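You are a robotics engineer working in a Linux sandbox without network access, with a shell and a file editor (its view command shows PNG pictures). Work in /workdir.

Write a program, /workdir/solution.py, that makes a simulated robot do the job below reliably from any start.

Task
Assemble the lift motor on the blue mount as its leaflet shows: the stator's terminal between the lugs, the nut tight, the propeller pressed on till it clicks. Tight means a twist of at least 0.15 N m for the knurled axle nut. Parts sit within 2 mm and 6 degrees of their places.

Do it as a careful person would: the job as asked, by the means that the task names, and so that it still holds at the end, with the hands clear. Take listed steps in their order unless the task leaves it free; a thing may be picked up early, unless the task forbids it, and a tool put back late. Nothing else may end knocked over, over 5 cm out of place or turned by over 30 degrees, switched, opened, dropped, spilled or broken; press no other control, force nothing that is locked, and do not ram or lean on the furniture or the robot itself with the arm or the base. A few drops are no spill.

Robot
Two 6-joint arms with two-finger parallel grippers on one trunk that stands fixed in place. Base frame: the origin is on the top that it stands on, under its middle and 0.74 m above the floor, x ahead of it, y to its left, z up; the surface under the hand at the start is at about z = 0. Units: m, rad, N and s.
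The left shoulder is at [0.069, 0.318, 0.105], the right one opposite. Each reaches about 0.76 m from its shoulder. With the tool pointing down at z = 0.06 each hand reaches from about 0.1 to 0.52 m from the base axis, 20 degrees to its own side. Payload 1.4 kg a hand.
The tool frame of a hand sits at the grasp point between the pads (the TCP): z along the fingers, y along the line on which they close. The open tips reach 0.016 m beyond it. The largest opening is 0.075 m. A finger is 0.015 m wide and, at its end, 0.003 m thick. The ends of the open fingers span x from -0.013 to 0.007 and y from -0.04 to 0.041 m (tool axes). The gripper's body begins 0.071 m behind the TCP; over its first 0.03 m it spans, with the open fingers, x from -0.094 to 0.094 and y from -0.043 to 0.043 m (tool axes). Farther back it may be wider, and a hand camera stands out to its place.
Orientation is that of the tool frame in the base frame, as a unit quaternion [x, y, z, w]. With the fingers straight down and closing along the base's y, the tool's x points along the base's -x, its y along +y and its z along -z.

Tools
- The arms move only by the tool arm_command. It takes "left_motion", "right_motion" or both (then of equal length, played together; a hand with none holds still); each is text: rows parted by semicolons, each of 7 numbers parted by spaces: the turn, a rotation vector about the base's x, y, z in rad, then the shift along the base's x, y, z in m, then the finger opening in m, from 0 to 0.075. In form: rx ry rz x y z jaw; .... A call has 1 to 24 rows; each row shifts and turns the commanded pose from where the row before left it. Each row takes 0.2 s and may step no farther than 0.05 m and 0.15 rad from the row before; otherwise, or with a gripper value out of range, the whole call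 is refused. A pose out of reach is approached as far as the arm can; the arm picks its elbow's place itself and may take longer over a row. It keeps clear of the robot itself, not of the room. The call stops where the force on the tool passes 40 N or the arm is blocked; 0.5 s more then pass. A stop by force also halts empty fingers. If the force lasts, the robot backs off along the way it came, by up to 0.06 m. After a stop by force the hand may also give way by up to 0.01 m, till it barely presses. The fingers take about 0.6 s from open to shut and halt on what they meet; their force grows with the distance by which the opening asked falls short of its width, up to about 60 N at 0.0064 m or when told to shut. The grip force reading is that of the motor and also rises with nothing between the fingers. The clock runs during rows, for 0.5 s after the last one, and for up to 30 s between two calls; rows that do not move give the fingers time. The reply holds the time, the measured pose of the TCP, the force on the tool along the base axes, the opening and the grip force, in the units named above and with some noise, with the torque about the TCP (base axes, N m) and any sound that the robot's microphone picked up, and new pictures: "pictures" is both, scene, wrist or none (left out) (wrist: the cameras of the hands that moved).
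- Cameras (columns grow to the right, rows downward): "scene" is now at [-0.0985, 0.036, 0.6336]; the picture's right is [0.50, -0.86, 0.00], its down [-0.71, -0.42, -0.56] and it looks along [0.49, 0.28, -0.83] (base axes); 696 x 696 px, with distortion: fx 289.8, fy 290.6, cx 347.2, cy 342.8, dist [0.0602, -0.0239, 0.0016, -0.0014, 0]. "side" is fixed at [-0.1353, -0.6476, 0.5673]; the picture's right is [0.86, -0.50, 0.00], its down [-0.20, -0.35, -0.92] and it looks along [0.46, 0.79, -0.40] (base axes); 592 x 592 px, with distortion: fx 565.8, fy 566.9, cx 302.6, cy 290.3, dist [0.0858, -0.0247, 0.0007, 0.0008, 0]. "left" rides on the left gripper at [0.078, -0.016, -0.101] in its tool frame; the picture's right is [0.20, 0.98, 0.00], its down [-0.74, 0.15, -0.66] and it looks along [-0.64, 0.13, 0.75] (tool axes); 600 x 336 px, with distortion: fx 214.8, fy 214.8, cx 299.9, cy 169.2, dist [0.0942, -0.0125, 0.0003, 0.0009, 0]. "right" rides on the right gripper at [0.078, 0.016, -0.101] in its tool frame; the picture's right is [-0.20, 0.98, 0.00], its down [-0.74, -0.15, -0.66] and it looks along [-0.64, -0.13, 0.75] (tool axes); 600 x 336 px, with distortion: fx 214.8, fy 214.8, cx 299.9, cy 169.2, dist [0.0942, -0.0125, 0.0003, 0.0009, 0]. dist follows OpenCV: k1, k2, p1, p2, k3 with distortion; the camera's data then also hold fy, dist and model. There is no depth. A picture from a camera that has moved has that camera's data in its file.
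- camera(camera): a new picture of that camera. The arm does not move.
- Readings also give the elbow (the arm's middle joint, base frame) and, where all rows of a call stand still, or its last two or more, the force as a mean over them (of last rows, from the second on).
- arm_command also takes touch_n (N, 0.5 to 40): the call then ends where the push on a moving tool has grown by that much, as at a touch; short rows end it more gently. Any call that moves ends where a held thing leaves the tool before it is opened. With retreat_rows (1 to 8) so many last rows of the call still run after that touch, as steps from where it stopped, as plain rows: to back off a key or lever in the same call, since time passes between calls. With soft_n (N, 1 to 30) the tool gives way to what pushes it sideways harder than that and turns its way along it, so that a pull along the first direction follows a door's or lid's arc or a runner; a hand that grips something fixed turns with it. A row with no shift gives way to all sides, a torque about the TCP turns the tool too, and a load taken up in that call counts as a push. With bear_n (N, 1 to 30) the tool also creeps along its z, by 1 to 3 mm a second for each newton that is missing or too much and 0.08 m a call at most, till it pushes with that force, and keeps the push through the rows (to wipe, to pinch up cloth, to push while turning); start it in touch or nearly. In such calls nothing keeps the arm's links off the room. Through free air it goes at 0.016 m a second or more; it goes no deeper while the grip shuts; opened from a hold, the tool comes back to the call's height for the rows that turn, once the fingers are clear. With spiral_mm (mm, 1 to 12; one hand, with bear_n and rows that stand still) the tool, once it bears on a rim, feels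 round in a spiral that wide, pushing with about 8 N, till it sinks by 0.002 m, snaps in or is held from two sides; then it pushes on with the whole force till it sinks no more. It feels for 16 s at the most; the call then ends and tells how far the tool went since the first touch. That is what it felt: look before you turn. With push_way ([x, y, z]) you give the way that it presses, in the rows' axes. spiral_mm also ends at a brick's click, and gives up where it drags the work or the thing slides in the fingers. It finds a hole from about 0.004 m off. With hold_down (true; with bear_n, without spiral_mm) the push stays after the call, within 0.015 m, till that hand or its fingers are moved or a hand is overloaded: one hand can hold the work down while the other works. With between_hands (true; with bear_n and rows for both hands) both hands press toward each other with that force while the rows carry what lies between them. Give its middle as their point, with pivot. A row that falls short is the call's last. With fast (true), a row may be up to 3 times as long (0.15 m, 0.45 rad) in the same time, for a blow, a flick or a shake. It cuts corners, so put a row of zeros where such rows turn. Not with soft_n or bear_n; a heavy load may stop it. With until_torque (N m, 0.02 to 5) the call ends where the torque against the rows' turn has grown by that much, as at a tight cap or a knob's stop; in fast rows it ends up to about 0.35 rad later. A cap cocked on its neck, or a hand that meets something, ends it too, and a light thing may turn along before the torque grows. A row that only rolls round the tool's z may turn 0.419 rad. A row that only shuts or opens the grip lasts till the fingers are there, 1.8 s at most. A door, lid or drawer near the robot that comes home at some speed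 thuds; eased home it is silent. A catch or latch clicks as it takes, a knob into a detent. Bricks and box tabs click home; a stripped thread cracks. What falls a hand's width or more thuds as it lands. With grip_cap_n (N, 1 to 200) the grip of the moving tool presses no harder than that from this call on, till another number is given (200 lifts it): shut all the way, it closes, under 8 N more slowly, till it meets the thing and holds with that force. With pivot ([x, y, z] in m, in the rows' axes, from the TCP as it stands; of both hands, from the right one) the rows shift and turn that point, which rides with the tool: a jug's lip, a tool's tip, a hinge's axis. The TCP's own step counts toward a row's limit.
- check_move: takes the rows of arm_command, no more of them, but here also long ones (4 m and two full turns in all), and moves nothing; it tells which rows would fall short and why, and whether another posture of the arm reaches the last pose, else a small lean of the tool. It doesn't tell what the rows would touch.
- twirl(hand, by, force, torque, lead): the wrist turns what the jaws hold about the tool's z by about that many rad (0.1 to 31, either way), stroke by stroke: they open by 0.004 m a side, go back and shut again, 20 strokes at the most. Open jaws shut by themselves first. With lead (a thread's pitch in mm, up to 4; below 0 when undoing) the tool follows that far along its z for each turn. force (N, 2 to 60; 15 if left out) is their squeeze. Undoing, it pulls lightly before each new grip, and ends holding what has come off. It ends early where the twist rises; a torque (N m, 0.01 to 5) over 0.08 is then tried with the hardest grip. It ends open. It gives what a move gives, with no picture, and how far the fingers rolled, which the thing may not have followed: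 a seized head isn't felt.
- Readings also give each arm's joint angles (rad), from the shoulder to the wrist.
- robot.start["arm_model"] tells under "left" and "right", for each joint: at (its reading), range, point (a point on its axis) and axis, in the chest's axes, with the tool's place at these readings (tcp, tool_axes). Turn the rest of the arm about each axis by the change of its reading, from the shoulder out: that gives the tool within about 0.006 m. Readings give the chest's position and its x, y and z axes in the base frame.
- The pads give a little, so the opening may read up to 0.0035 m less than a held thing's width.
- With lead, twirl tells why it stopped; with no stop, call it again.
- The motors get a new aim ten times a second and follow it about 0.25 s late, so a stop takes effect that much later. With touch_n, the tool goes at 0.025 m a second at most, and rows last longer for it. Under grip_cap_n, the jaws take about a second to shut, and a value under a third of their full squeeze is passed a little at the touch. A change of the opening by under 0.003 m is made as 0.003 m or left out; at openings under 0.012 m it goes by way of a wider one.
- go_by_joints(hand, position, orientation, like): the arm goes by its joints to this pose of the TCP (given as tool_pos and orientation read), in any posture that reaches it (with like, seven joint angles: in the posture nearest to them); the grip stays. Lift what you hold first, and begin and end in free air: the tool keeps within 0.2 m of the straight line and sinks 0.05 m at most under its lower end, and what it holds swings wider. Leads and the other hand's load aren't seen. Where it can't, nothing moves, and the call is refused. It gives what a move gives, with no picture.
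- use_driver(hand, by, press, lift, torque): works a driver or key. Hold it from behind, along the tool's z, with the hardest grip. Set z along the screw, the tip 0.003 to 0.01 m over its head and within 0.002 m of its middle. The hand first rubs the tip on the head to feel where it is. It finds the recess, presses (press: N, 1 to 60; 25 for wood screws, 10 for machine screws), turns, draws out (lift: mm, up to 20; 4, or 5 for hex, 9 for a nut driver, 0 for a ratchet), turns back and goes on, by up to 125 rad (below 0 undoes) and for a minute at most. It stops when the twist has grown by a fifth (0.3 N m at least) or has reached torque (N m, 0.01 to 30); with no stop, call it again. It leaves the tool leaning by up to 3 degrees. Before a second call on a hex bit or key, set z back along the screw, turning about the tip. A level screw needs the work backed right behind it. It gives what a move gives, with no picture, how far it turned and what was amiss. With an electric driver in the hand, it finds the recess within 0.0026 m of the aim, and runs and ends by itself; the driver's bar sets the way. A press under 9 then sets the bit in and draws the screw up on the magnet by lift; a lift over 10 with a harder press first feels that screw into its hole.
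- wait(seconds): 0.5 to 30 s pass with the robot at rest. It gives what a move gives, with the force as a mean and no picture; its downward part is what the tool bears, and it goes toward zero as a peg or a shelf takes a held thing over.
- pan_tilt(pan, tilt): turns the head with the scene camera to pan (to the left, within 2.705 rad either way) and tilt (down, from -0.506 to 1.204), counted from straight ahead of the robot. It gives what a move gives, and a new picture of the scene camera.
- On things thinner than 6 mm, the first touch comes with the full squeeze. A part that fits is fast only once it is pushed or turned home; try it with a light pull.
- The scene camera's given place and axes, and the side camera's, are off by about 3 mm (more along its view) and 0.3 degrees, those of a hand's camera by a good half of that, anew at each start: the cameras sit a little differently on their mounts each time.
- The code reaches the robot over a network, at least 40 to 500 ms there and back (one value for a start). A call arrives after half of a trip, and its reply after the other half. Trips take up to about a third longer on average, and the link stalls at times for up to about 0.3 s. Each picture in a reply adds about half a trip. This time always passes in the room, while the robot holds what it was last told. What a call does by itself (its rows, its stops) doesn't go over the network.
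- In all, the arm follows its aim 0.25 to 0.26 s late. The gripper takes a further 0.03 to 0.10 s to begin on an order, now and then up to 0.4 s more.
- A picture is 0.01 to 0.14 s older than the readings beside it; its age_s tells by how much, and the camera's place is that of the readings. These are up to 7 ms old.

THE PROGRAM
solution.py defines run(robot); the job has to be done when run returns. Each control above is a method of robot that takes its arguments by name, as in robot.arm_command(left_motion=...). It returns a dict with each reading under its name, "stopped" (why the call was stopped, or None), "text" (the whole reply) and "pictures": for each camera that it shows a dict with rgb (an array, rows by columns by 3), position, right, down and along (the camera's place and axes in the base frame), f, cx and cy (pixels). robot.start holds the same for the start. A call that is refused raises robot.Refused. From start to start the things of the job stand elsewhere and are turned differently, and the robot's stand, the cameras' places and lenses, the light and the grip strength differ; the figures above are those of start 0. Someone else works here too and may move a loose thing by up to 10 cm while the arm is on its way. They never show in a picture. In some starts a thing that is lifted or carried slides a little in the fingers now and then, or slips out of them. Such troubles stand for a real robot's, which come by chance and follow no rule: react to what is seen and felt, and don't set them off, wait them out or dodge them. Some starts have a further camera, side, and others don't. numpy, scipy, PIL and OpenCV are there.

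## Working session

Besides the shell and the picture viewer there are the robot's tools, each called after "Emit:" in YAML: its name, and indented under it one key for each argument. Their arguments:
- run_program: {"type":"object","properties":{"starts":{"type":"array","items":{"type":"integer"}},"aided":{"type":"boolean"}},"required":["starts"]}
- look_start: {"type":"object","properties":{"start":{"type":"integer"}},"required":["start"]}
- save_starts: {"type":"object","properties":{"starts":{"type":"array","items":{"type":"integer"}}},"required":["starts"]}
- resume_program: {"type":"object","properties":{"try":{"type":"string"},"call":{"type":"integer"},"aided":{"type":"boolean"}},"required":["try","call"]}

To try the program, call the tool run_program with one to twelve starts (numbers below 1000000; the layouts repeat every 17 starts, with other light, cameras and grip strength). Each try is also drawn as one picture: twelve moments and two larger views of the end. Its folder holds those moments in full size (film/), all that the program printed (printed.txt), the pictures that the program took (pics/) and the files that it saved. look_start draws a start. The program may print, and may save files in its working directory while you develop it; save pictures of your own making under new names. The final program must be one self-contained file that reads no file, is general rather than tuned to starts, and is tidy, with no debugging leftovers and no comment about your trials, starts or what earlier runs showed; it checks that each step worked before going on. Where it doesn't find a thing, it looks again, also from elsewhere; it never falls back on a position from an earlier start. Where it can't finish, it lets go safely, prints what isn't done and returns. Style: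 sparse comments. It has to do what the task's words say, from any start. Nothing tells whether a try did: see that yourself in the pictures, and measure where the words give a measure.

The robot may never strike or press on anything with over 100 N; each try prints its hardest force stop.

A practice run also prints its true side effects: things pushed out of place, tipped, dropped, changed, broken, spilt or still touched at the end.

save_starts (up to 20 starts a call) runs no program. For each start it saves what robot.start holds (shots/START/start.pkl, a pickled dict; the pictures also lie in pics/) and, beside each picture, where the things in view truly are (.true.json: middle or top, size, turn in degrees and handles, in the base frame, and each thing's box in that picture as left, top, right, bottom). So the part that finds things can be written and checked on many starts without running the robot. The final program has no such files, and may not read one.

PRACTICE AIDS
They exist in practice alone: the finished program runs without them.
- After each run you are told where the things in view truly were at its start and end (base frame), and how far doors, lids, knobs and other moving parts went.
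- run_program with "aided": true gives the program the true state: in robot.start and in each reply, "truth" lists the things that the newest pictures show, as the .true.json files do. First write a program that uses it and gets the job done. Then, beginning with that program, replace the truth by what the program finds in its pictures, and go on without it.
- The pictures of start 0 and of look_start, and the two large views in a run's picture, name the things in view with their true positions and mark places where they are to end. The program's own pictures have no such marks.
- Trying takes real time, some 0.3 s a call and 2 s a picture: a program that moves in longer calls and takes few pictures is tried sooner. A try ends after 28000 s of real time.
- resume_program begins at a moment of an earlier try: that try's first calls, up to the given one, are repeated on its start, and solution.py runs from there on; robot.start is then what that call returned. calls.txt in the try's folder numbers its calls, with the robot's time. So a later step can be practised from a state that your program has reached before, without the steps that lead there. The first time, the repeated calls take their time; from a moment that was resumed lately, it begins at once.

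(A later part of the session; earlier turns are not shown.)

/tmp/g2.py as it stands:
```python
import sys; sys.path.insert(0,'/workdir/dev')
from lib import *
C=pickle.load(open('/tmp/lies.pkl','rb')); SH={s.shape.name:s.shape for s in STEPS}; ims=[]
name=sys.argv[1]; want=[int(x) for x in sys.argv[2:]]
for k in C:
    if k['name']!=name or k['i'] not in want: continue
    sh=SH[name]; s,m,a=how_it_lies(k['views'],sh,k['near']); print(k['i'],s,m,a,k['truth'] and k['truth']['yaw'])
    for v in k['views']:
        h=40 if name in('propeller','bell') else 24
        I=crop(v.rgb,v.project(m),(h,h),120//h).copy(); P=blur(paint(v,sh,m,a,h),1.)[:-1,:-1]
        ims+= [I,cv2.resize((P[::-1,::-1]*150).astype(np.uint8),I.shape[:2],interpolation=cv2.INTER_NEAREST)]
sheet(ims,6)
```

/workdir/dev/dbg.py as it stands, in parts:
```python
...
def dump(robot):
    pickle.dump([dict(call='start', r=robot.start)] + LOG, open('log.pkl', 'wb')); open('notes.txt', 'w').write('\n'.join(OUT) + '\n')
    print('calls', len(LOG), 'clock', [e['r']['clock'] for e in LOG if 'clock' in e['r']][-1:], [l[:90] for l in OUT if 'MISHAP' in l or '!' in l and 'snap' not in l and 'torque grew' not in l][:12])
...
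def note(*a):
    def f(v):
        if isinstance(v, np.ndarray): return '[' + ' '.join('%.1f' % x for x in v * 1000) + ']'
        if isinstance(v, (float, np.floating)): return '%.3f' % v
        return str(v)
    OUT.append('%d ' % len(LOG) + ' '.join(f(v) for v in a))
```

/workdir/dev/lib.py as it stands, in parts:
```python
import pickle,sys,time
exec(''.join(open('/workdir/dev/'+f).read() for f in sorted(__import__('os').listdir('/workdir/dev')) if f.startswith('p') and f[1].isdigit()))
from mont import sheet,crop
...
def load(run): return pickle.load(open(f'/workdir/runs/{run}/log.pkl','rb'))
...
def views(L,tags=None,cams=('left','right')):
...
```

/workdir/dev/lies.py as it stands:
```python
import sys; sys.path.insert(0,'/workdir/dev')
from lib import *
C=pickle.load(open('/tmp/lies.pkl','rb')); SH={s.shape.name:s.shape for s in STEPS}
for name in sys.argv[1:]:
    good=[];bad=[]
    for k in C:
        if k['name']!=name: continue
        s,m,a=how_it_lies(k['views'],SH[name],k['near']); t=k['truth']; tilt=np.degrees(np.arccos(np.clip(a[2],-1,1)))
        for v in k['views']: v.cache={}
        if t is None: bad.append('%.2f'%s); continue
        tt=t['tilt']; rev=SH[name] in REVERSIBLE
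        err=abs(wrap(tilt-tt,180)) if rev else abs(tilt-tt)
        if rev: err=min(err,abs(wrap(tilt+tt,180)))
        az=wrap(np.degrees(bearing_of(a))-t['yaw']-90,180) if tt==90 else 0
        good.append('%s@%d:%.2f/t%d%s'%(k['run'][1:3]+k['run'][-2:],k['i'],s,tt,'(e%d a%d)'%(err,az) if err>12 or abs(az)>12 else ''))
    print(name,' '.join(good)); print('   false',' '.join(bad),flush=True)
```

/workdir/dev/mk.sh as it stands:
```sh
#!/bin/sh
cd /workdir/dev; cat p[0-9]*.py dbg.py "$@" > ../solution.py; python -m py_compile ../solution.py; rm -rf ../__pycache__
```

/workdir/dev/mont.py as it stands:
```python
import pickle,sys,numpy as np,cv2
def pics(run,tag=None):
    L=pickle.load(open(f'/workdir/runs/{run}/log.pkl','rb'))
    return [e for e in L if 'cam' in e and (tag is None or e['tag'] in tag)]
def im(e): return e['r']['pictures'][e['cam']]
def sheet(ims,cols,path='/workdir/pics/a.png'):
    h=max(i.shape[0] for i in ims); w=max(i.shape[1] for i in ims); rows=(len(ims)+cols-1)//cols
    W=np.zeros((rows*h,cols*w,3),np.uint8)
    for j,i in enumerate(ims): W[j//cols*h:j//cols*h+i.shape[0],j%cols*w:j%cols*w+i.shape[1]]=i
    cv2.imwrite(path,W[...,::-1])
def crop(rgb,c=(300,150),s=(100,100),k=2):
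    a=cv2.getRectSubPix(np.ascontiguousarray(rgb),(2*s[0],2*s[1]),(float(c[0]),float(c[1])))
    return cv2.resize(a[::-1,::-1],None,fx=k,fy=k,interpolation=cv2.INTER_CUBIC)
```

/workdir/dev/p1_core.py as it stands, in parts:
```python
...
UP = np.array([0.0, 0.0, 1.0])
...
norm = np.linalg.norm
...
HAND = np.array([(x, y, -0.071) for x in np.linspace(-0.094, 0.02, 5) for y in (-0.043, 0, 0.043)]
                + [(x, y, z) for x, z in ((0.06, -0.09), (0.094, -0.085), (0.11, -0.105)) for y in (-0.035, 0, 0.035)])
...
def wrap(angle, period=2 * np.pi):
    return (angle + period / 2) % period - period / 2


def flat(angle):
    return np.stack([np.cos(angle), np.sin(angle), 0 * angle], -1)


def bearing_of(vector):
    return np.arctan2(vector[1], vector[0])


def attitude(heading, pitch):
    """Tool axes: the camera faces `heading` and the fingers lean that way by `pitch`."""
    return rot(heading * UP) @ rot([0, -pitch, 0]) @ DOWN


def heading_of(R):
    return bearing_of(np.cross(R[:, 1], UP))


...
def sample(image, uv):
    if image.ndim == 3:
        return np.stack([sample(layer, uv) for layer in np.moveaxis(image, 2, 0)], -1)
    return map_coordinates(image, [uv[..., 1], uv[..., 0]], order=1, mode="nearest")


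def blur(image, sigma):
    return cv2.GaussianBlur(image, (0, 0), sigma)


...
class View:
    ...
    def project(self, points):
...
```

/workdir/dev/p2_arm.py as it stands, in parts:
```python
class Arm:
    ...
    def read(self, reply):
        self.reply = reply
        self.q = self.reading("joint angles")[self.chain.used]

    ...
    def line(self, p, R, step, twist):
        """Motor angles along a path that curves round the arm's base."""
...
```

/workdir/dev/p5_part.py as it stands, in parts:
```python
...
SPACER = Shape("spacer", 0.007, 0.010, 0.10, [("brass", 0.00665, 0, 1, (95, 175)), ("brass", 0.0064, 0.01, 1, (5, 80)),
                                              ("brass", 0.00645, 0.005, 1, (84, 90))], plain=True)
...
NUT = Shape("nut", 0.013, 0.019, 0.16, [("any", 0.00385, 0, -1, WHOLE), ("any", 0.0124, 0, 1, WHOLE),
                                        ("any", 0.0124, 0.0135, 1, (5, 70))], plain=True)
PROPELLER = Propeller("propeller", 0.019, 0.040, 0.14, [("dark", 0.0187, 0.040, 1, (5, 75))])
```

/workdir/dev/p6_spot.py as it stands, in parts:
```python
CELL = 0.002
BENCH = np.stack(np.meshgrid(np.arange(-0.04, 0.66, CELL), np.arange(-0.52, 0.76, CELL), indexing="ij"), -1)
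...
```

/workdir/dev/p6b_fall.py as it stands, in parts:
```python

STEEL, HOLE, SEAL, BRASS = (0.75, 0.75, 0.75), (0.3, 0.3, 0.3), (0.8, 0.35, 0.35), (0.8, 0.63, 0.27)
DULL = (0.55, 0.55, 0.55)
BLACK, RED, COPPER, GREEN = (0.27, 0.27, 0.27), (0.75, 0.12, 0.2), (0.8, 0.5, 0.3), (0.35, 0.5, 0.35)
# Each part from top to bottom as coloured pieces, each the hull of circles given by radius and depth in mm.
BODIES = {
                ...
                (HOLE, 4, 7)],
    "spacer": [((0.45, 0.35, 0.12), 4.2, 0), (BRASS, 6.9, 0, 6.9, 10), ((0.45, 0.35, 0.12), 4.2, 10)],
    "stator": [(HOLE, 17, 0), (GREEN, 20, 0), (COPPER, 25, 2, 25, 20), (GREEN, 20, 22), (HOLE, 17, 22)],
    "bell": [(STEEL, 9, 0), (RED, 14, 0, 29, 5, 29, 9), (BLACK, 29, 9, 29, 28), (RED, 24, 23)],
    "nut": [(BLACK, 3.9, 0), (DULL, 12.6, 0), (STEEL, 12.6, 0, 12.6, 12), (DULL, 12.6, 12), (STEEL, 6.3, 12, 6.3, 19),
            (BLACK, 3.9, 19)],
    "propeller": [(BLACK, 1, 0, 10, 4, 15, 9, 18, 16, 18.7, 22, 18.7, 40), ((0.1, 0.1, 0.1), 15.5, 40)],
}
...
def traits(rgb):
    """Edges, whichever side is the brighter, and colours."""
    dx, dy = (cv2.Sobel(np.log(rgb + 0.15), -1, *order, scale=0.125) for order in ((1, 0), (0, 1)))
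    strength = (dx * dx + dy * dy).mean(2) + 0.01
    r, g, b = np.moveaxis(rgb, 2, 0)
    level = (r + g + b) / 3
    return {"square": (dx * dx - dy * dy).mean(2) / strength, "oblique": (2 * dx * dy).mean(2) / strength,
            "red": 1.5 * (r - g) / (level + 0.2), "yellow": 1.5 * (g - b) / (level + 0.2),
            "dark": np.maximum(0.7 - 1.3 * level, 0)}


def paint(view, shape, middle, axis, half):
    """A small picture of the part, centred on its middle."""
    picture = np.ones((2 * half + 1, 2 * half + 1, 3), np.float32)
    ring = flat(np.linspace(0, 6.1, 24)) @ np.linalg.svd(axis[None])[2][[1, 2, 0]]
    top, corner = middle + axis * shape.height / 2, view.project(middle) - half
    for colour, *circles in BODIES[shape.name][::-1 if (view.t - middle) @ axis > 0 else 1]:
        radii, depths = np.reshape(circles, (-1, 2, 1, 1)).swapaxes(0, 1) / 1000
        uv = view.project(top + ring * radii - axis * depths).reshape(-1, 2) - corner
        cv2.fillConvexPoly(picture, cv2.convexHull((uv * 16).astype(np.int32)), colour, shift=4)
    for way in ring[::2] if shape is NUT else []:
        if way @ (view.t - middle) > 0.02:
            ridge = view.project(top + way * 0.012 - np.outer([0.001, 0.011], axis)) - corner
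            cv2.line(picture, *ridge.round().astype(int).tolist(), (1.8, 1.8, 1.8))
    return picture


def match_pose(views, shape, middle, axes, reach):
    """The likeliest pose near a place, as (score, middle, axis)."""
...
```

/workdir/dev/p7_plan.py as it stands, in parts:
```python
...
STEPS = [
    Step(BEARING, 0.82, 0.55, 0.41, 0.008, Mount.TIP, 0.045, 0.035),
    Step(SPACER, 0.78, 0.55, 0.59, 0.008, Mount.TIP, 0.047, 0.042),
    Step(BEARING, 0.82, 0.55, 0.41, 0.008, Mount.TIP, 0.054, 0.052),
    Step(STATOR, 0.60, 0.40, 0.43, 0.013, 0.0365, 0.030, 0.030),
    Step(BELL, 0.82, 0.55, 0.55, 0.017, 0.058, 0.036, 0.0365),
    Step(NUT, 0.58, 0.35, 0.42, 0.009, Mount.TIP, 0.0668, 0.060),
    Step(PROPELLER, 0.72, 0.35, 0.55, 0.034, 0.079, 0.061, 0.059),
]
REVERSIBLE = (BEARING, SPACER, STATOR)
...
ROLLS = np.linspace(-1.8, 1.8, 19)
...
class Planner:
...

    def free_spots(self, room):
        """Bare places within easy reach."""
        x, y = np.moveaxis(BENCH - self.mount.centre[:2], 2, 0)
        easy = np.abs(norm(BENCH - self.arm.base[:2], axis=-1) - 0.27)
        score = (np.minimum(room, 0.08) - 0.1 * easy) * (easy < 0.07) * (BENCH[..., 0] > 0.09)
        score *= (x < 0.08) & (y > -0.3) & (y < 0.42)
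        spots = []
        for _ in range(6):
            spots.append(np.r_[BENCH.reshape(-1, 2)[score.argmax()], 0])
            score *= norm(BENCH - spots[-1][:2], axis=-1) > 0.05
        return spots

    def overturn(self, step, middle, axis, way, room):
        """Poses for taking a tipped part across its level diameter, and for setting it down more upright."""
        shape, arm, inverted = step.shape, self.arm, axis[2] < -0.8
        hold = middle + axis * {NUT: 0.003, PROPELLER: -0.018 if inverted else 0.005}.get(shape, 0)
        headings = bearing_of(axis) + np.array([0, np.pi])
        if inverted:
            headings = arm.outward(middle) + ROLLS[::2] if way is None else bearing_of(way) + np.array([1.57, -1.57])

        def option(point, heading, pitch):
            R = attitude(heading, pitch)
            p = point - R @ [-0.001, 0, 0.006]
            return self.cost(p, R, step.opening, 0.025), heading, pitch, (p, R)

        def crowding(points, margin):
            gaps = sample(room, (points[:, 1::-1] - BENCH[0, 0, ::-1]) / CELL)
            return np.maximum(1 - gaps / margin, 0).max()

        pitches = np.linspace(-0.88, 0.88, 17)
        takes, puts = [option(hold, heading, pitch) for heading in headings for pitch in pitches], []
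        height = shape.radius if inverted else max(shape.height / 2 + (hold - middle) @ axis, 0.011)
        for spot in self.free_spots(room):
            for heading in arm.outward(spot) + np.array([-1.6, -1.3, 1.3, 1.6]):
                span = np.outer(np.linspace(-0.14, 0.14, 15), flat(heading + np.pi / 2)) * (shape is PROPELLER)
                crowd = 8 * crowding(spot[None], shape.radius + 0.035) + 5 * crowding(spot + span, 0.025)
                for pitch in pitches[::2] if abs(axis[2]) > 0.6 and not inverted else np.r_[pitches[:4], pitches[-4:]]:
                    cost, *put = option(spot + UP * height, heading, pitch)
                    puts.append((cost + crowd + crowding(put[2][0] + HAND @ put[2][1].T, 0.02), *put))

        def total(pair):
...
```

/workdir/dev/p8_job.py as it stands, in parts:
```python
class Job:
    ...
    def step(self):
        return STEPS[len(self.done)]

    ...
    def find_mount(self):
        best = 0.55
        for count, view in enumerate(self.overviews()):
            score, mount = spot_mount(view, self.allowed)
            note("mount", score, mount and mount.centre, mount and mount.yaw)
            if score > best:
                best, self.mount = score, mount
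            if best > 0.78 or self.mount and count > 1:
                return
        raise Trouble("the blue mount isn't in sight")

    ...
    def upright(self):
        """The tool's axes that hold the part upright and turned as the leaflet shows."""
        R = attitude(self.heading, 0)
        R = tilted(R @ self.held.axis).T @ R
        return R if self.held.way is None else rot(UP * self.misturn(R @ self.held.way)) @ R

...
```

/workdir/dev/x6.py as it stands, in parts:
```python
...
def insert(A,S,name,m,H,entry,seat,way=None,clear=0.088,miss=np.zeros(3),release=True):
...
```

View /workdir/pics/a.png

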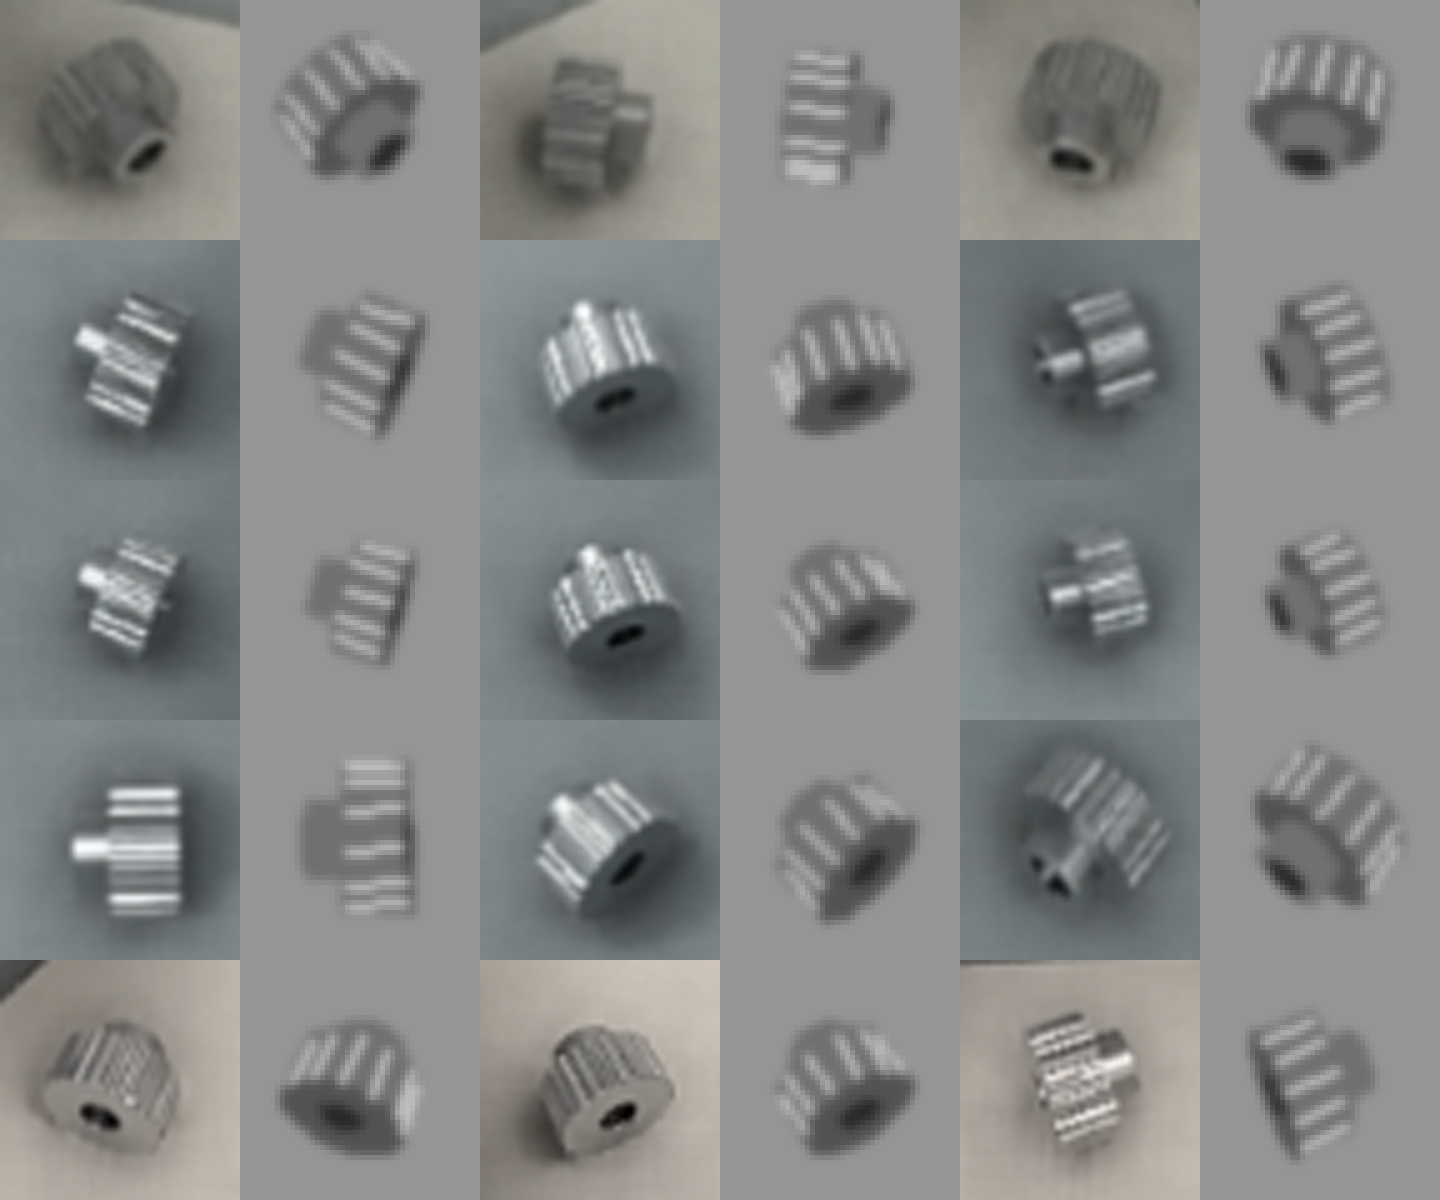

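```bash
cd /workdir/dev; cat > /tmp/g3.py <<'E'
import sys; sys.path.insert(0,'/workdir/dev')
from lib import *
import glob
C=pickle.load(open('/tmp/lies.pkl','rb'))
for d in sorted(glob.glob('/workdir/runs/021*'))+sorted(glob.glob('/workdir/runs/024*')):
    run=d.split('/')[-1]; L=load(run); arms,V=views(L,tags=('nut',)); n=0
    for l in open(d+'/notes.txt'):
        if ' tri ' not in l or n>0: continue
        i=int(l.split()[0]); vs=[v for v in V if v.i<=i][-3:]
        T=[t for v in vs for t in v.e['r'].get('truth',[]) if 'axle nut' in t['name']]
        if T: C.append(dict(run=run,i=i,name='nut',views=vs,near=np.array(T[0]['centre']),truth=T[0])); n+=1
    for v in V: v.e=v.A=None; v.hidden=v.hidden.astype(np.uint8)
pickle.dump(C,open('/tmp/lies.pkl','wb')); print(len(C))
E
python /tmp/g3.py; cat > /tmp/g4.py <<'E'
import sys; sys.path.insert(0,'/workdir/dev')
import lib
from lib import *
C=[k for k in pickle.load(open('/tmp/lies.pkl','rb')) if k['name']=='nut' and k['i'] not in (305,361,417,430)]
src=open('/workdir/dev/p6b_fall.py').read()
def test(*subs):
    s=src
    for a,b in subs: assert a in s,a; s=s.replace(a,b)
    exec(s,lib.__dict__); out={'side':[],'up':[],'inv':[],'false':[]}
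    for k in C:
        sc,m,a=lib.match_pose(k['views'],NUT,np.r_[k['near'][:2],.016],lib.AXES,0.028); t=k['truth']; tilt=np.degrees(np.arccos(np.clip(a[2],-1,1)))
        if t is None: out['false'].append('%2.0f'%(sc*100)); continue
        az=abs(wrap(np.degrees(bearing_of(a))-t['yaw']-(90 if k['run'][-2:]=='35' else -90),360)) if t['tilt']==90 else 0
        e=max(abs(tilt-t['tilt']),az)
        out[{90:'side',0:'up'}.get(t['tilt'],'inv')].append('%2.0f'%(sc*100)+('(%d)'%e if e>20 else ''))
    print([b for a,b in subs]); print('   ',' | '.join(k+' '+' '.join(v) for k,v in out.items()),flush=True)
D=('ring[::2] if','ring if'); ND=[('(DULL, 12.6, 0), ',''),(' (DULL, 12.6, 12),','')]
SM=('''    return {"square": (dx * dx - dy * dy).mean(2) / strength, "oblique": (2 * dx * dy).mean(2) / strength,''','''    return {"square": blur((dx * dx - dy * dy).mean(2) / strength,1), "oblique": blur((2 * dx * dy).mean(2) / strength,1),''')
if __name__=='__main__':
    test(); test(D); test(D,*ND); test(SM); test(SM,('(1.8, 1.8, 1.8)','(1.3, 1.3, 1.3)'),*ND)
E
python /tmp/g4.py
```

```text
89
[]
    side 28 33 34 33 33 40 37 | up 56(25) 42(154) 42(154) 42(180) 49 41(180) 45(154) 40(154) 43 39(180) 41(180) 44(154) 44 43(154) 41(180) 51(25) 49(154) 43(154) 40(180) | inv 52 | false 20 12 22 29 15
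['ring if']
    side 29 30 30 30 32 44 32 | up 64(25) 48 49 42(180) 57 43(180) 48(154) 44(154) 45(154) 41(180) 42(180) 48(25) 46(154) 45(154) 43(180) 53(154) 49(154) 46(154) 42(180) | inv 60 | false 25 15 26 31 16
['ring if', '', '']
    side 32 31 31 31 32 44 39 | up 60(25) 57 57 58(154) 62 57 60(154) 60(154) 61(154) 55 55(154) 60(154) 62(154) 61(154) 55 62(154) 59(25) 60(154) 55 | inv 57 | false 17 15 21 34 17
['    return {"square": blur((dx * dx - dy * dy).mean(2) / strength,1), "oblique": blur((2 * dx * dy).mean(2) / strength,1),']
    side 38 48 48 46 45 50 48 | up 66(25) 52(180) 51(154) 49(180) 58(25) 49(180) 52(154) 47(180) 50 46(180) 49(180) 51(154) 51(180) 50(154) 48(180) 59(25) 56(154) 50(154) 47(180) | inv 61 | false 27 17 27 36 20
['    return {"square": blur((dx * dx - dy * dy).mean(2) / strength,1), "oblique": blur((2 * dx * dy).mean(2) / strength,1),', '(1.3, 1.3, 1.3)', '', '']
    side 49 43 45 39 44 50 59 | up 62(25) 62(25) 60(25) 69 65(25) 70 65(25) 68 72 67 70 64(25) 71 71 68 67(25) 68(25) 68 67 | inv 60 | false 32 16 33 38 19
```

```bash
cd /workdir/dev; cat > /tmp/g5.py <<'E'
exec(open('/tmp/g4.py').read().split("if __name__")[0])
S=('(1.8, 1.8, 1.8)','(1.3, 1.3, 1.3)')
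test(SM,S,ND[1]); test(SM,S,ND[1],('DULL = (0.55, 0.55, 0.55)','DULL = (0.63, 0.63, 0.63)')); test(SM,S,('DULL = (0.55, 0.55, 0.55)','DULL = (0.63, 0.63, 0.63)'))
test(SM,S,ND[1],('DULL = (0.55, 0.55, 0.55)','DULL = (1.3, 1.3, 1.3)'),('picture[..., 1] < 1','picture[..., 1] != 1'))
test(SM,S,*ND,('(STEEL, 6.3, 12, 6.3, 19)','(DULL, 6.3, 12, 6.3, 19)'))
E
python /tmp/g5.py | grep side
```

```text
    side 49 42 44 40 45 52 48 | up 71(25) 59(154) 59(154) 69(180) 64(154) 68(180) 63(154) 67(180) 68(180) 66(180) 68(180) 63(154) 68(180) 70(180) 67(180) 65(154) 67(154) 68(180) 64(180) | inv 60 | false 40 20 33 38 21
    side 49 43 44 39 45 51 53 | up 70(25) 59(154) 59(154) 69(180) 66 68(180) 63(154) 67(180) 68(180) 66(180) 68(180) 63(154) 68(180) 70(180) 67(180) 65(154) 67(154) 68(180) 64(180) | inv 60 | false 38 19 33 38 21
    side 46 42 44 40 45 51 53 | up 70(25) 59(25) 58 60(180) 66 60(180) 60(25) 59(180) 62 58(180) 60(180) 59 62 62 60(180) 65(25) 63(154) 60(180) 58(180) | inv 68 | false 38 19 29 37 19
    side 49 44 45 41 48 59 55 | up 73 71 71 70 75 70 72 69 69 67 70 71 74 73 70 74 73 72 68 | inv 62(154) | false 28 15 33 38 20
    side 44 37 36 32 32 44 53 | up 62(25) 62(25) 60(25) 69 65(25) 70 65(25) 68 72 67 70 64(25) 71 71 68 67(25) 68(25) 68 67 | inv 58 | false 30 16 37 43 20
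```

```bash
cd /workdir/dev; cat > ed.py <<'E'
def sub(f,a,b,n=1):
    s=open(f).read(); assert s.count(a)>=1,(f,a); assert n==0 or s.count(a)==n,(f,a,s.count(a)); open(f,'w').write(s.replace(a,b))
E
python - <<'E'
from ed import sub
F='p6b_fall.py'
sub(F,'(1.8, 1.8, 1.8))','SHINE)')
sub(F,'''[(BLACK, 3.9, 0), (DULL, 12.6, 0), (STEEL, 12.6, 0, 12.6, 12), (DULL, 12.6, 12), (STEEL, 6.3, 12, 6.3, 19),
            (BLACK, 3.9, 19)]''','[(BLACK, 3.9, 0), (SHINE, 12.6, 0), (STEEL, 12.6, 0, 12.6, 12), (STEEL, 6.3, 12, 6.3, 19), (BLACK, 3.9, 19)]')
s=open(F).read(); i=s.index('STEEL, HOLE'); j=s.index('# Each part from')
s=s[:i]+'''SHINE, STEEL, BLACK, HOLLOW = [(level,) * 3 for level in (1.3, 0.75, 0.28, 0.1)]
SEAL, BRASS, BORE = (0.8, 0.35, 0.35), (0.8, 0.63, 0.27), (0.45, 0.35, 0.12)
RED, COPPER, GREEN = (0.75, 0.12, 0.2), (0.8, 0.5, 0.3), (0.35, 0.5, 0.35)
'''+s[j:].replace('HOLE','BLACK').replace('(0.45, 0.35, 0.12)','BORE').replace('(0.1, 0.1, 0.1)','HOLLOW')
open(F,'w').write(s)
sub(F,'picture[..., 1] < 1','picture[..., 1] != 1')
sub(F,'''    return {"square": (dx * dx - dy * dy).mean(2) / strength, "oblique": (2 * dx * dy).mean(2) / strength,
''','''    return {"square": blur((dx * dx - dy * dy).mean(2) / strength, 1),
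            "oblique": blur((2 * dx * dy).mean(2) / strength, 1),
''')
E
python lies.py spacer bearing propeller bell nut
```

```text
spacer 2437@77:0.79/t90 2439@70:0.76/t90 2551@108:0.77/t90 2551@132:0.79/t0 2552@121:0.65/t90(e14 a-83) 2552@254:0.69/t90(e0 a-84)
   false 0.62 0.47 0.32 0.52 0.56 0.53 0.50 0.17 0.30 0.76 0.55
bearing 2434@27:0.51/t90 2436@80:0.62/t90 2551@38:0.82/t180 2551@46:0.76/t180 2551@52:0.81/t180 2551@60:0.81/t0 2552@47:0.53/t90 2552@71:0.77/t0
   false 
propeller 2435@289:0.75/t107 2436@294:0.74/t107 2439@282:0.79/t90 2443@290:0.79/t90 2447@242:0.78/t180 2450@226:0.78/t90 2551@482:0.80/t180 2551@506:0.76/t133 2551@512:0.74/t133 2551@530:0.77/t132 2551@554:0.78/t161 2551@578:0.74/t180 2551@619:0.80/t180 2551@642:0.74/t132 2551@648:0.69/t132(e27 a0) 2551@672:0.78/t162 2551@695:0.74/t107 2551@701:0.74/t107 2551@721:0.75/t107 2551@744:0.76/t90 2551@754:0.79/t90 2552@555:0.72/t0
   false 0.18 0.13 0.19
bell 2434@143:0.82/t180 2450@119:0.80/t180 2552@397:0.82/t0
   false 
nut 2435@235:0.52/t90 2551@243:0.64/t180(e165 a0) 2551@267:0.46/t90 2551@299:0.47/t90 2551@305:0.45/t90 2551@361:0.44/t90 2551@374:0.44/t90 2551@382:0.49/t90 2551@417:0.46/t90 2551@430:0.53/t90 2551@438:0.59/t90 2552@459:0.56/t90 2552@483:0.76/t0 2552@506:0.74/t0 2117@215:0.70/t0 2121@210:0.71/t0 2122@199:0.75/t0 2125@196:0.72/t0 2128@230:0.72/t0 2130@200:0.71/t0 2131@209:0.70/t0 2132@223:0.70/t0 2133@169:0.71/t0 2434@158:0.71/t0 2435@223:0.74/t0 2436@196:0.72/t0 2437@238:0.72/t0 2439@226:0.75/t0 2443@202:0.74/t0 2447@188:0.71/t0 2450@134:0.69/t0
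   false 0.33 0.16 0.36 0.53 0.31
```

```bash
cd /workdir/dev; python /tmp/g2.py spacer 121 254 108 152 213| cut -c1-100
```

```text
108 0.766180887597009 [0.225 0.076 0.016] [-0.174  0.985  0.   ] 13.0
121 0.6517732268773924 [ 0.247 -0.087  0.014] [0.368 0.894 0.256] 61.0
152 0.4689265787601471 [0.197 0.015 0.004] [0. 0. 1.] None
213 0.5030625763420513 [ 0.249 -0.066  0.01 ] [-0.431 -0.13   0.893] None
254 0.6906542179755414 [ 0.02  -0.115  0.004] [-0.174  0.985  0.   ] 94.0
```

View /workdir/pics/a.png

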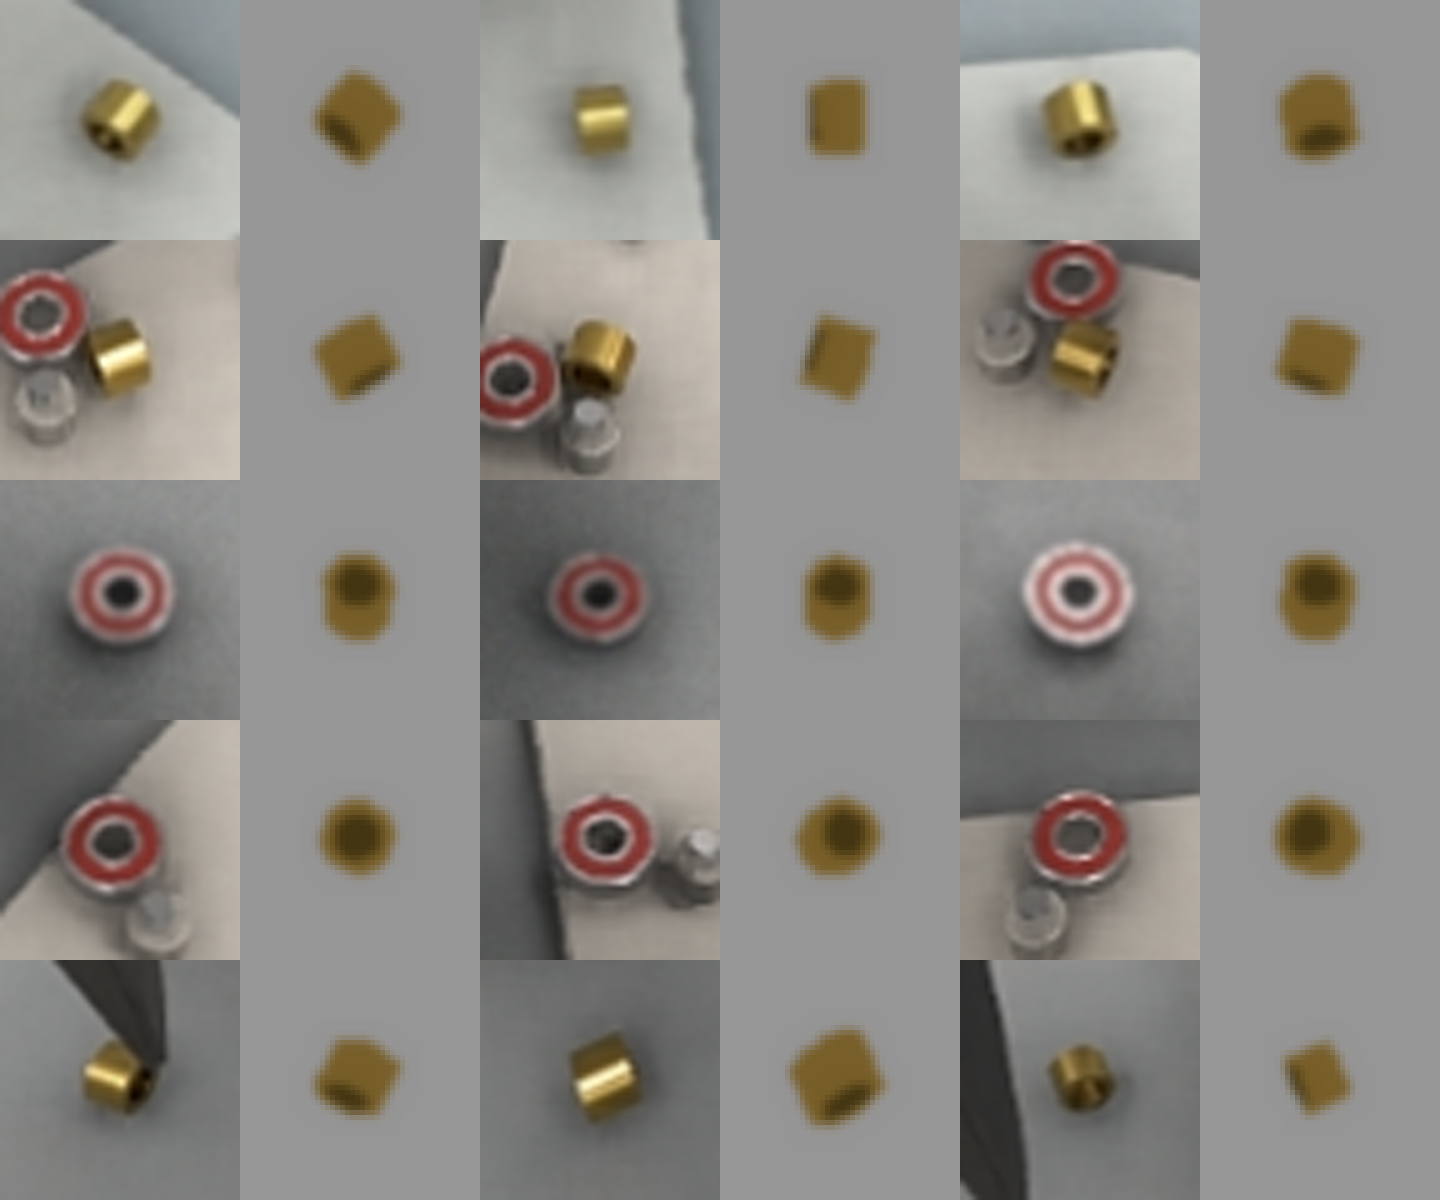

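```bash
cd /workdir/dev; python - <<'E'
from ed import sub
F='p6b_fall.py'
sub(F,'''    for way in ring[::2] if shape is NUT else []:
        if way @ (view.t - middle) > 0.02:
            ridge = view.project(top + way * 0.012 - np.outer([0.001, 0.011], axis)) - corner
            cv2.line(picture, *ridge.round().astype(int).tolist(), SHINE)
''','''    sight = (view.t - middle) / norm(view.t - middle)
    if shape in (NUT, SPACER):
        # Glints run along the side.
        ways = ring[::2][ring[::2] @ sight > 0.1] if shape is NUT else [ring[(ring @ (sight + UP / 2)).argmax()]]
        for way in ways:
            ends = top + way * (shape.radius - 0.001) - np.outer([0.001, min(0.011, shape.height - 0.001)], axis)
            ends = (view.project(ends) - corner).round().astype(int).tolist()
            cv2.line(picture, *ends, SHINE if shape is NUT else GLINT)
''')
sub(F,'SEAL, BRASS, BORE = (0.8, 0.35, 0.35), (0.8, 0.63, 0.27), (0.45, 0.35, 0.12)','SEAL, BRASS, BORE, GLINT = (0.8, 0.35, 0.35), (0.8, 0.63, 0.27), (0.45, 0.35, 0.12), (1.6, 1.35, 0.65)')
sub(F,'(STEEL, 12.6, 0, 12.6, 12), (STEEL, 6.3','(STEEL, 12.6, 0, 12.6, 12), (SHINE, 12.6, 12),\n            (STEEL, 6.3')
E
python lies.py spacer nut
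```

```text
spacer 2437@77:0.79/t90 2439@70:0.78/t90 2551@108:0.81/t90 2551@132:0.78/t0 2552@121:0.70/t90 2552@254:0.74/t90
   false 0.66 0.46 0.32 0.52 0.55 0.53 0.50 0.17 0.30 0.75 0.55
nut 2435@235:0.40/t90 2551@243:0.68/t180 2551@267:0.44/t90 2551@299:0.46/t90 2551@305:0.43/t90 2551@361:0.44/t90 2551@374:0.45/t90 2551@382:0.46/t90 2551@417:0.46/t90 2551@430:0.54/t90 2551@438:0.59/t90 2552@459:0.56/t90 2552@483:0.76/t0 2552@506:0.74/t0 2117@215:0.70/t0 2121@210:0.71/t0 2122@199:0.75/t0 2125@196:0.72/t0 2128@230:0.72/t0 2130@200:0.71/t0 2131@209:0.70/t0 2132@223:0.70/t0 2133@169:0.71/t0 2434@158:0.71/t0 2435@223:0.74/t0 2436@196:0.72/t0 2437@238:0.72/t0 2439@226:0.75/t0 2443@202:0.74/t0 2447@188:0.71/t0 2450@134:0.69/t0
   false 0.25 0.16 0.37 0.60 0.31
```

```bash
cd /workdir/dev; python - <<'E'
from ed import sub
F='p7_plan.py'
s=open(F).read(); s=s[:s.index('    def free_spots')]+'''    def free_spots(self, room):
        """Bare places near the mount, where the hand has play."""
        off = np.abs(norm(BENCH - self.arm.base[:2], axis=-1) - 0.29)
        x, y = np.moveaxis(BENCH - self.mount.centre[:2], 2, 0)
        usable = (off < 0.07) & (BENCH[..., 0] > 0.16) & (norm(BENCH, axis=-1) > 0.2) & (x < 0.09) & (abs(y) < 0.3)
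        score, spots = (np.minimum(room, 0.08) + 0.01 - 0.1 * off) * usable, []
        for _ in range(6):
            spots.append(np.r_[BENCH.reshape(-1, 2)[score.argmax()], 0])
            score *= norm(BENCH - spots[-1][:2], axis=-1) > 0.04
        return spots

    def overturn(self, step, middle, axis, way, room):
        """Poses for taking a tipped part across its level diameter, and for setting it down more upright."""
        shape, outward, inverted = step.shape, self.arm.outward, axis[2] < -0.8
        headings = bearing_of(axis) + np.array([0, np.pi])
        if inverted:
            headings = outward(middle) + ROLLS[::2] if way is None else bearing_of(way) + np.array([1.57, -1.57])

        def option(point, heading, pitch):
            R = attitude(heading, pitch)
            p = point - R @ [-0.001, 0, 0.006]
            return self.cost(p, R, step.opening, 0.025), pitch, p, R

        def crowding(points, margin):
            gaps = sample(room, (points[:, 1::-1] - BENCH[0, 0, ::-1]) / CELL)
            return np.maximum(1 - gaps / margin, 0).max()

        takes, puts, pitches = [], [], np.linspace(-0.88, 0.88, 17)
        for heading in headings[np.abs(wrap(headings - outward(middle))) < 1.7]:
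            for pitch in pitches:
                lean = wrap(np.arctan2(-axis @ flat(heading), axis[2]) - pitch)
                # The spinner is held on that side of the blades from which the fingers come.
                along = {NUT: 0.003, PROPELLER: 0.005 if abs(lean) < 1.7 else -0.019}.get(shape, 0)
                cost, _, *pose = option(middle + axis * along, heading, pitch)
                takes.append((cost, lean, pose))
        height = shape.radius if inverted else max(shape.height / 2 + 0.004, 0.011)
        for spot in self.free_spots(room):
            for heading in outward(spot) + np.array([-1.6, -1.3, 1.3, 1.6]):
                span = np.outer(np.linspace(-0.14, 0.14, 15), flat(heading + np.pi / 2)) * (shape is PROPELLER)
                crowd = 8 * crowding(spot[None], shape.radius + 0.035) + 5 * crowding(spot + span, 0.025)
                options = [option(spot + UP * height, heading, pitch) for pitch in pitches[::2]]
                # It may take a second turn, for which the hand has to lean both ways there.
                crowd += min(options[1][0] + options[-2][0], 10) * (0.5 if axis[2] < 0.5 else 0)
                puts += [(cost + crowd + crowding(p + HAND @ R.T, 0.02), pitch, (p, R)) for cost, pitch, p, R in options]
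        period = np.pi if shape in REVERSIBLE else 2 * np.pi
        plans = [(first + second + 6 * max(abs(wrap(lean + pitch, period)), 0.1), take, put)
                 for first, lean, take in takes for second, pitch, put in puts]
        cost, take, put = min(plans, key=lambda plan: plan[0], default=(np.inf, None, None))
        note("overturn", self.arm.side, cost, *[(p, round(wrap(heading_of(R) - outward(p)), 2), round(np.arcsin(R[:, 2] @ flat(heading_of(R))), 2))[i] for p, R in ((take, put) if take else ()) for i in range(3)])
        return (take, put) if cost < np.inf else None
'''
open(F,'w').write(s)
sub(F,'0.55, 0.41,','0.55, 0.45,',2); sub(F,'0.55, 0.59,','0.55, 0.62,'); sub(F,'0.40, 0.43,','0.40, 0.47,'); sub(F,'BELL, 0.82, 0.55, 0.55,','BELL, 0.82, 0.55, 0.60,'); sub(F,'0.35, 0.42,','0.35, 0.38,'); sub(F,'0.35, 0.55,','0.35, 0.58,')
J='p8_job.py'
sub(J,'''            if best > 0.78 or self.mount and count > 1:
''','''            if best > 0.78 or self.mount and count > 1:
                self.allowed &= norm(BENCH - self.mount.centre[:2], axis=-1) < 0.42
''')
E
sed -i 's/WHICH = .*/WHICH = (6, 5, 4); ROUNDS = 2/' e14.py; ./mk.sh e14.py; cat > /tmp/ov.sh <<'E'
for d in /workdir/runs/$1*; do echo "=== $d"; grep -E " (==|lies|overturn|reach|carried|down|MISHAP) |  ! " $d/notes.txt | grep -v "heard" | sed 's/\.000//g; s/\.0\([] )]\)/\1/g' | cut -c1-140; done
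E
```

```text
(no output)
```

Emit:
run_program:
  starts: [53,54]
  aided: true

```text
start 53: the program ran to its end; ended at 607 s after 388 calls; force stops 0; side effects: none; picture: runs/026_start53/film.png
truly, at the start (base frame, m): ball bearing middle [0.206, 0.204, 0.022], turned 62.0 degrees; ball bearing middle [0.259, 0.176, 0.022], turned 62.0 degrees; brass bearing spacer middle [0.181, 0.156, 0.023], turned 62.0 degrees; copper-wound stator middle [0.248, 0.108, 0.019], turned 60.0 degrees; rotor bell middle [0.113, 0.04, 0.014], turned -107.0 degrees; knurled axle nut middle [0.352, 0.089, 0.018], turned -149.0 degrees; spinner propeller middle [0.318, 0.389, 0.02], turned 54.0 degrees; lift motor leaflet middle [0.579, 0.343, 0.133], turned -88.0 degrees; quadcopter hub plate middle [0.325, -0.42, 0.024], turned -90.0 degrees; white motor arm middle [0.38, -0.12, 0.039], turned 90.0 degrees; arm board middle [0.347, -0.12, 0.009], turned -90.0 degrees; top plate middle [0.462, -0.12, 0.023], turned 0.0 degrees; red motor arm middle [0.324, -0.12, 0.039], turned 90.0 degrees; quadcopter leaflet middle [0.596, -0.42, 0.133], turned -90.0 degrees; white motor arm middle [0.268, -0.12, 0.039], turned 90.0 degrees; motor parts board middle [0.265, 0.123, 0.012], turned -118.0 degrees
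truly, at the end (base frame, m): ball bearing middle [0.206, 0.204, 0.022], turned 62.0 degrees; ball bearing middle [0.259, 0.176, 0.022], turned 62.0 degrees; brass bearing spacer middle [0.181, 0.156, 0.023], turned 62.0 degrees; copper-wound stator middle [0.248, 0.108, 0.019], turned 60.0 degrees; rotor bell middle [0.102, -0.023, 0.014], turned 166.0 degrees; knurled axle nut middle [0.372, 0.648, 0.01], turned 149.0 degrees; spinner propeller middle [0.209, 0.594, 0.02], turned 140.0 degrees; quadcopter hub plate middle [0.325, -0.42, 0.024], turned -90.0 degrees; red motor arm middle [0.212, -0.12, 0.039], turned 90.0 degrees; white motor arm middle [0.268, -0.12, 0.039], turned 90.0 degrees; motor parts board middle [0.265, 0.123, 0.012], turned -118.0 degrees; red motor arm middle [0.324, -0.12, 0.039], turned 90.0 degrees; arm board middle [0.347, -0.12, 0.009], turned -90.0 degrees; quadcopter leaflet middle [0.596, -0.42, 0.133], turned -90.0 degrees; white motor arm middle [0.38, -0.12, 0.039], turned 90.0 degrees; clip-in battery middle [0.472, -0.662, 0.021], turned -90.0 degrees
calls 388 clock [607.2] ["   ! 30 arm_command ['heard: thud']", "192 MISHAP it isn't where it was", "   ! 217 arm_command ['stopped in row 4 (left hand): the held thing left the tool; the com", '220 MISHAP it slipped out of the fingers']
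[('prop', 0, 1, 49), ('prop', 0, 0, 34), ('nut', 2, 2, 116), ('nut', 0, 0, 34), ('bell', 0, 0, 22), ('bell', 0, 0, 22)]

start 54: the program ran to its end; ended at 623 s after 371 calls; force stops 0; side effects: none; picture: runs/026_start54/film.png
truly, at the start (base frame, m): ball bearing middle [0.307, -0.085, 0.022], turned 93.0 degrees; ball bearing middle [0.367, -0.083, 0.022], turned 93.0 degrees; brass bearing spacer middle [0.31, -0.14, 0.023], turned 93.0 degrees; copper-wound stator middle [0.388, -0.159, 0.019], turned -87.0 degrees; rotor bell middle [0.194, -0.111, 0.014], turned -178.0 degrees; knurled axle nut middle [0.486, -0.167, 0.018], turned 93.0 degrees; spinner propeller middle [0.241, 0.139, 0.02], turned -66.0 degrees; red motor arm middle [0.374, -0.37, 0.039], turned 90.0 degrees; white motor arm middle [0.43, -0.37, 0.039], turned 90.0 degrees; white motor arm middle [0.318, -0.37, 0.039], turned 90.0 degrees; arm board middle [0.397, -0.37, 0.009], turned -90.0 degrees; top plate middle [0.512, -0.37, 0.023], turned 0.0 degrees; red motor arm middle [0.262, -0.37, 0.039], turned 90.0 degrees; motor parts board middle [0.399, -0.126, 0.012], turned -87.0 degrees; lift motor leaflet middle [0.64, 0.013, 0.133], turned -91.0 degrees; quadcopter hub plate middle [0.375, -0.67, 0.024], turned -90.0 degrees
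truly, at the end (base frame, m): ball bearing middle [0.307, -0.086, 0.022], turned 93.0 degrees; ball bearing middle [0.367, -0.083, 0.022], turned 93.0 degrees; brass bearing spacer middle [0.31, -0.14, 0.023], turned 93.0 degrees; copper-wound stator middle [0.388, -0.159, 0.019], turned -87.0 degrees; rotor bell middle [0.237, -0.069, 0.014], turned 159.0 degrees; knurled axle nut middle [0.399, -0.244, 0.01], turned 166.0 degrees; spinner propeller middle [0.274, 0.181, 0.019], turned -107.0 degrees; motor parts board middle [0.399, -0.126, 0.012], turned -87.0 degrees; red motor arm middle [0.262, -0.37, 0.039], turned 90.0 degrees; white motor arm middle [0.318, -0.37, 0.039], turned 90.0 degrees; red motor arm middle [0.374, -0.37, 0.039], turned 90.0 degrees; white motor arm middle [0.43, -0.37, 0.039], turned 90.0 degrees; arm board middle [0.397, -0.37, 0.009], turned -90.0 degrees; lift motor leaflet middle [0.64, 0.013, 0.133], turned -91.0 degrees; top plate middle [0.512, -0.37, 0.023], turned 0.0 degrees; red signal plug middle [-0.088, 0.311, 0.007], turned 0.0 degrees
calls 371 clock [623.4] ["   ! 38 arm_command ['heard: thud']", "   ! 59 arm_command ['stopped in row 7 (left hand): the held thing left the tool; the comm", '60 MISHAP it slipped out of the fingers', "106 MISHAP the fingers didn't close on it", "124 MISHAP the fingers didn't close on it", "142 MISHAP the fingers didn't close on it"]
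[('prop', 'FAIL'), ('nut', 0, 1, 46), ('nut', 0, 1, 49), ('bell', 0, 0, 22), ('bell', 0, 0, 20)]
```

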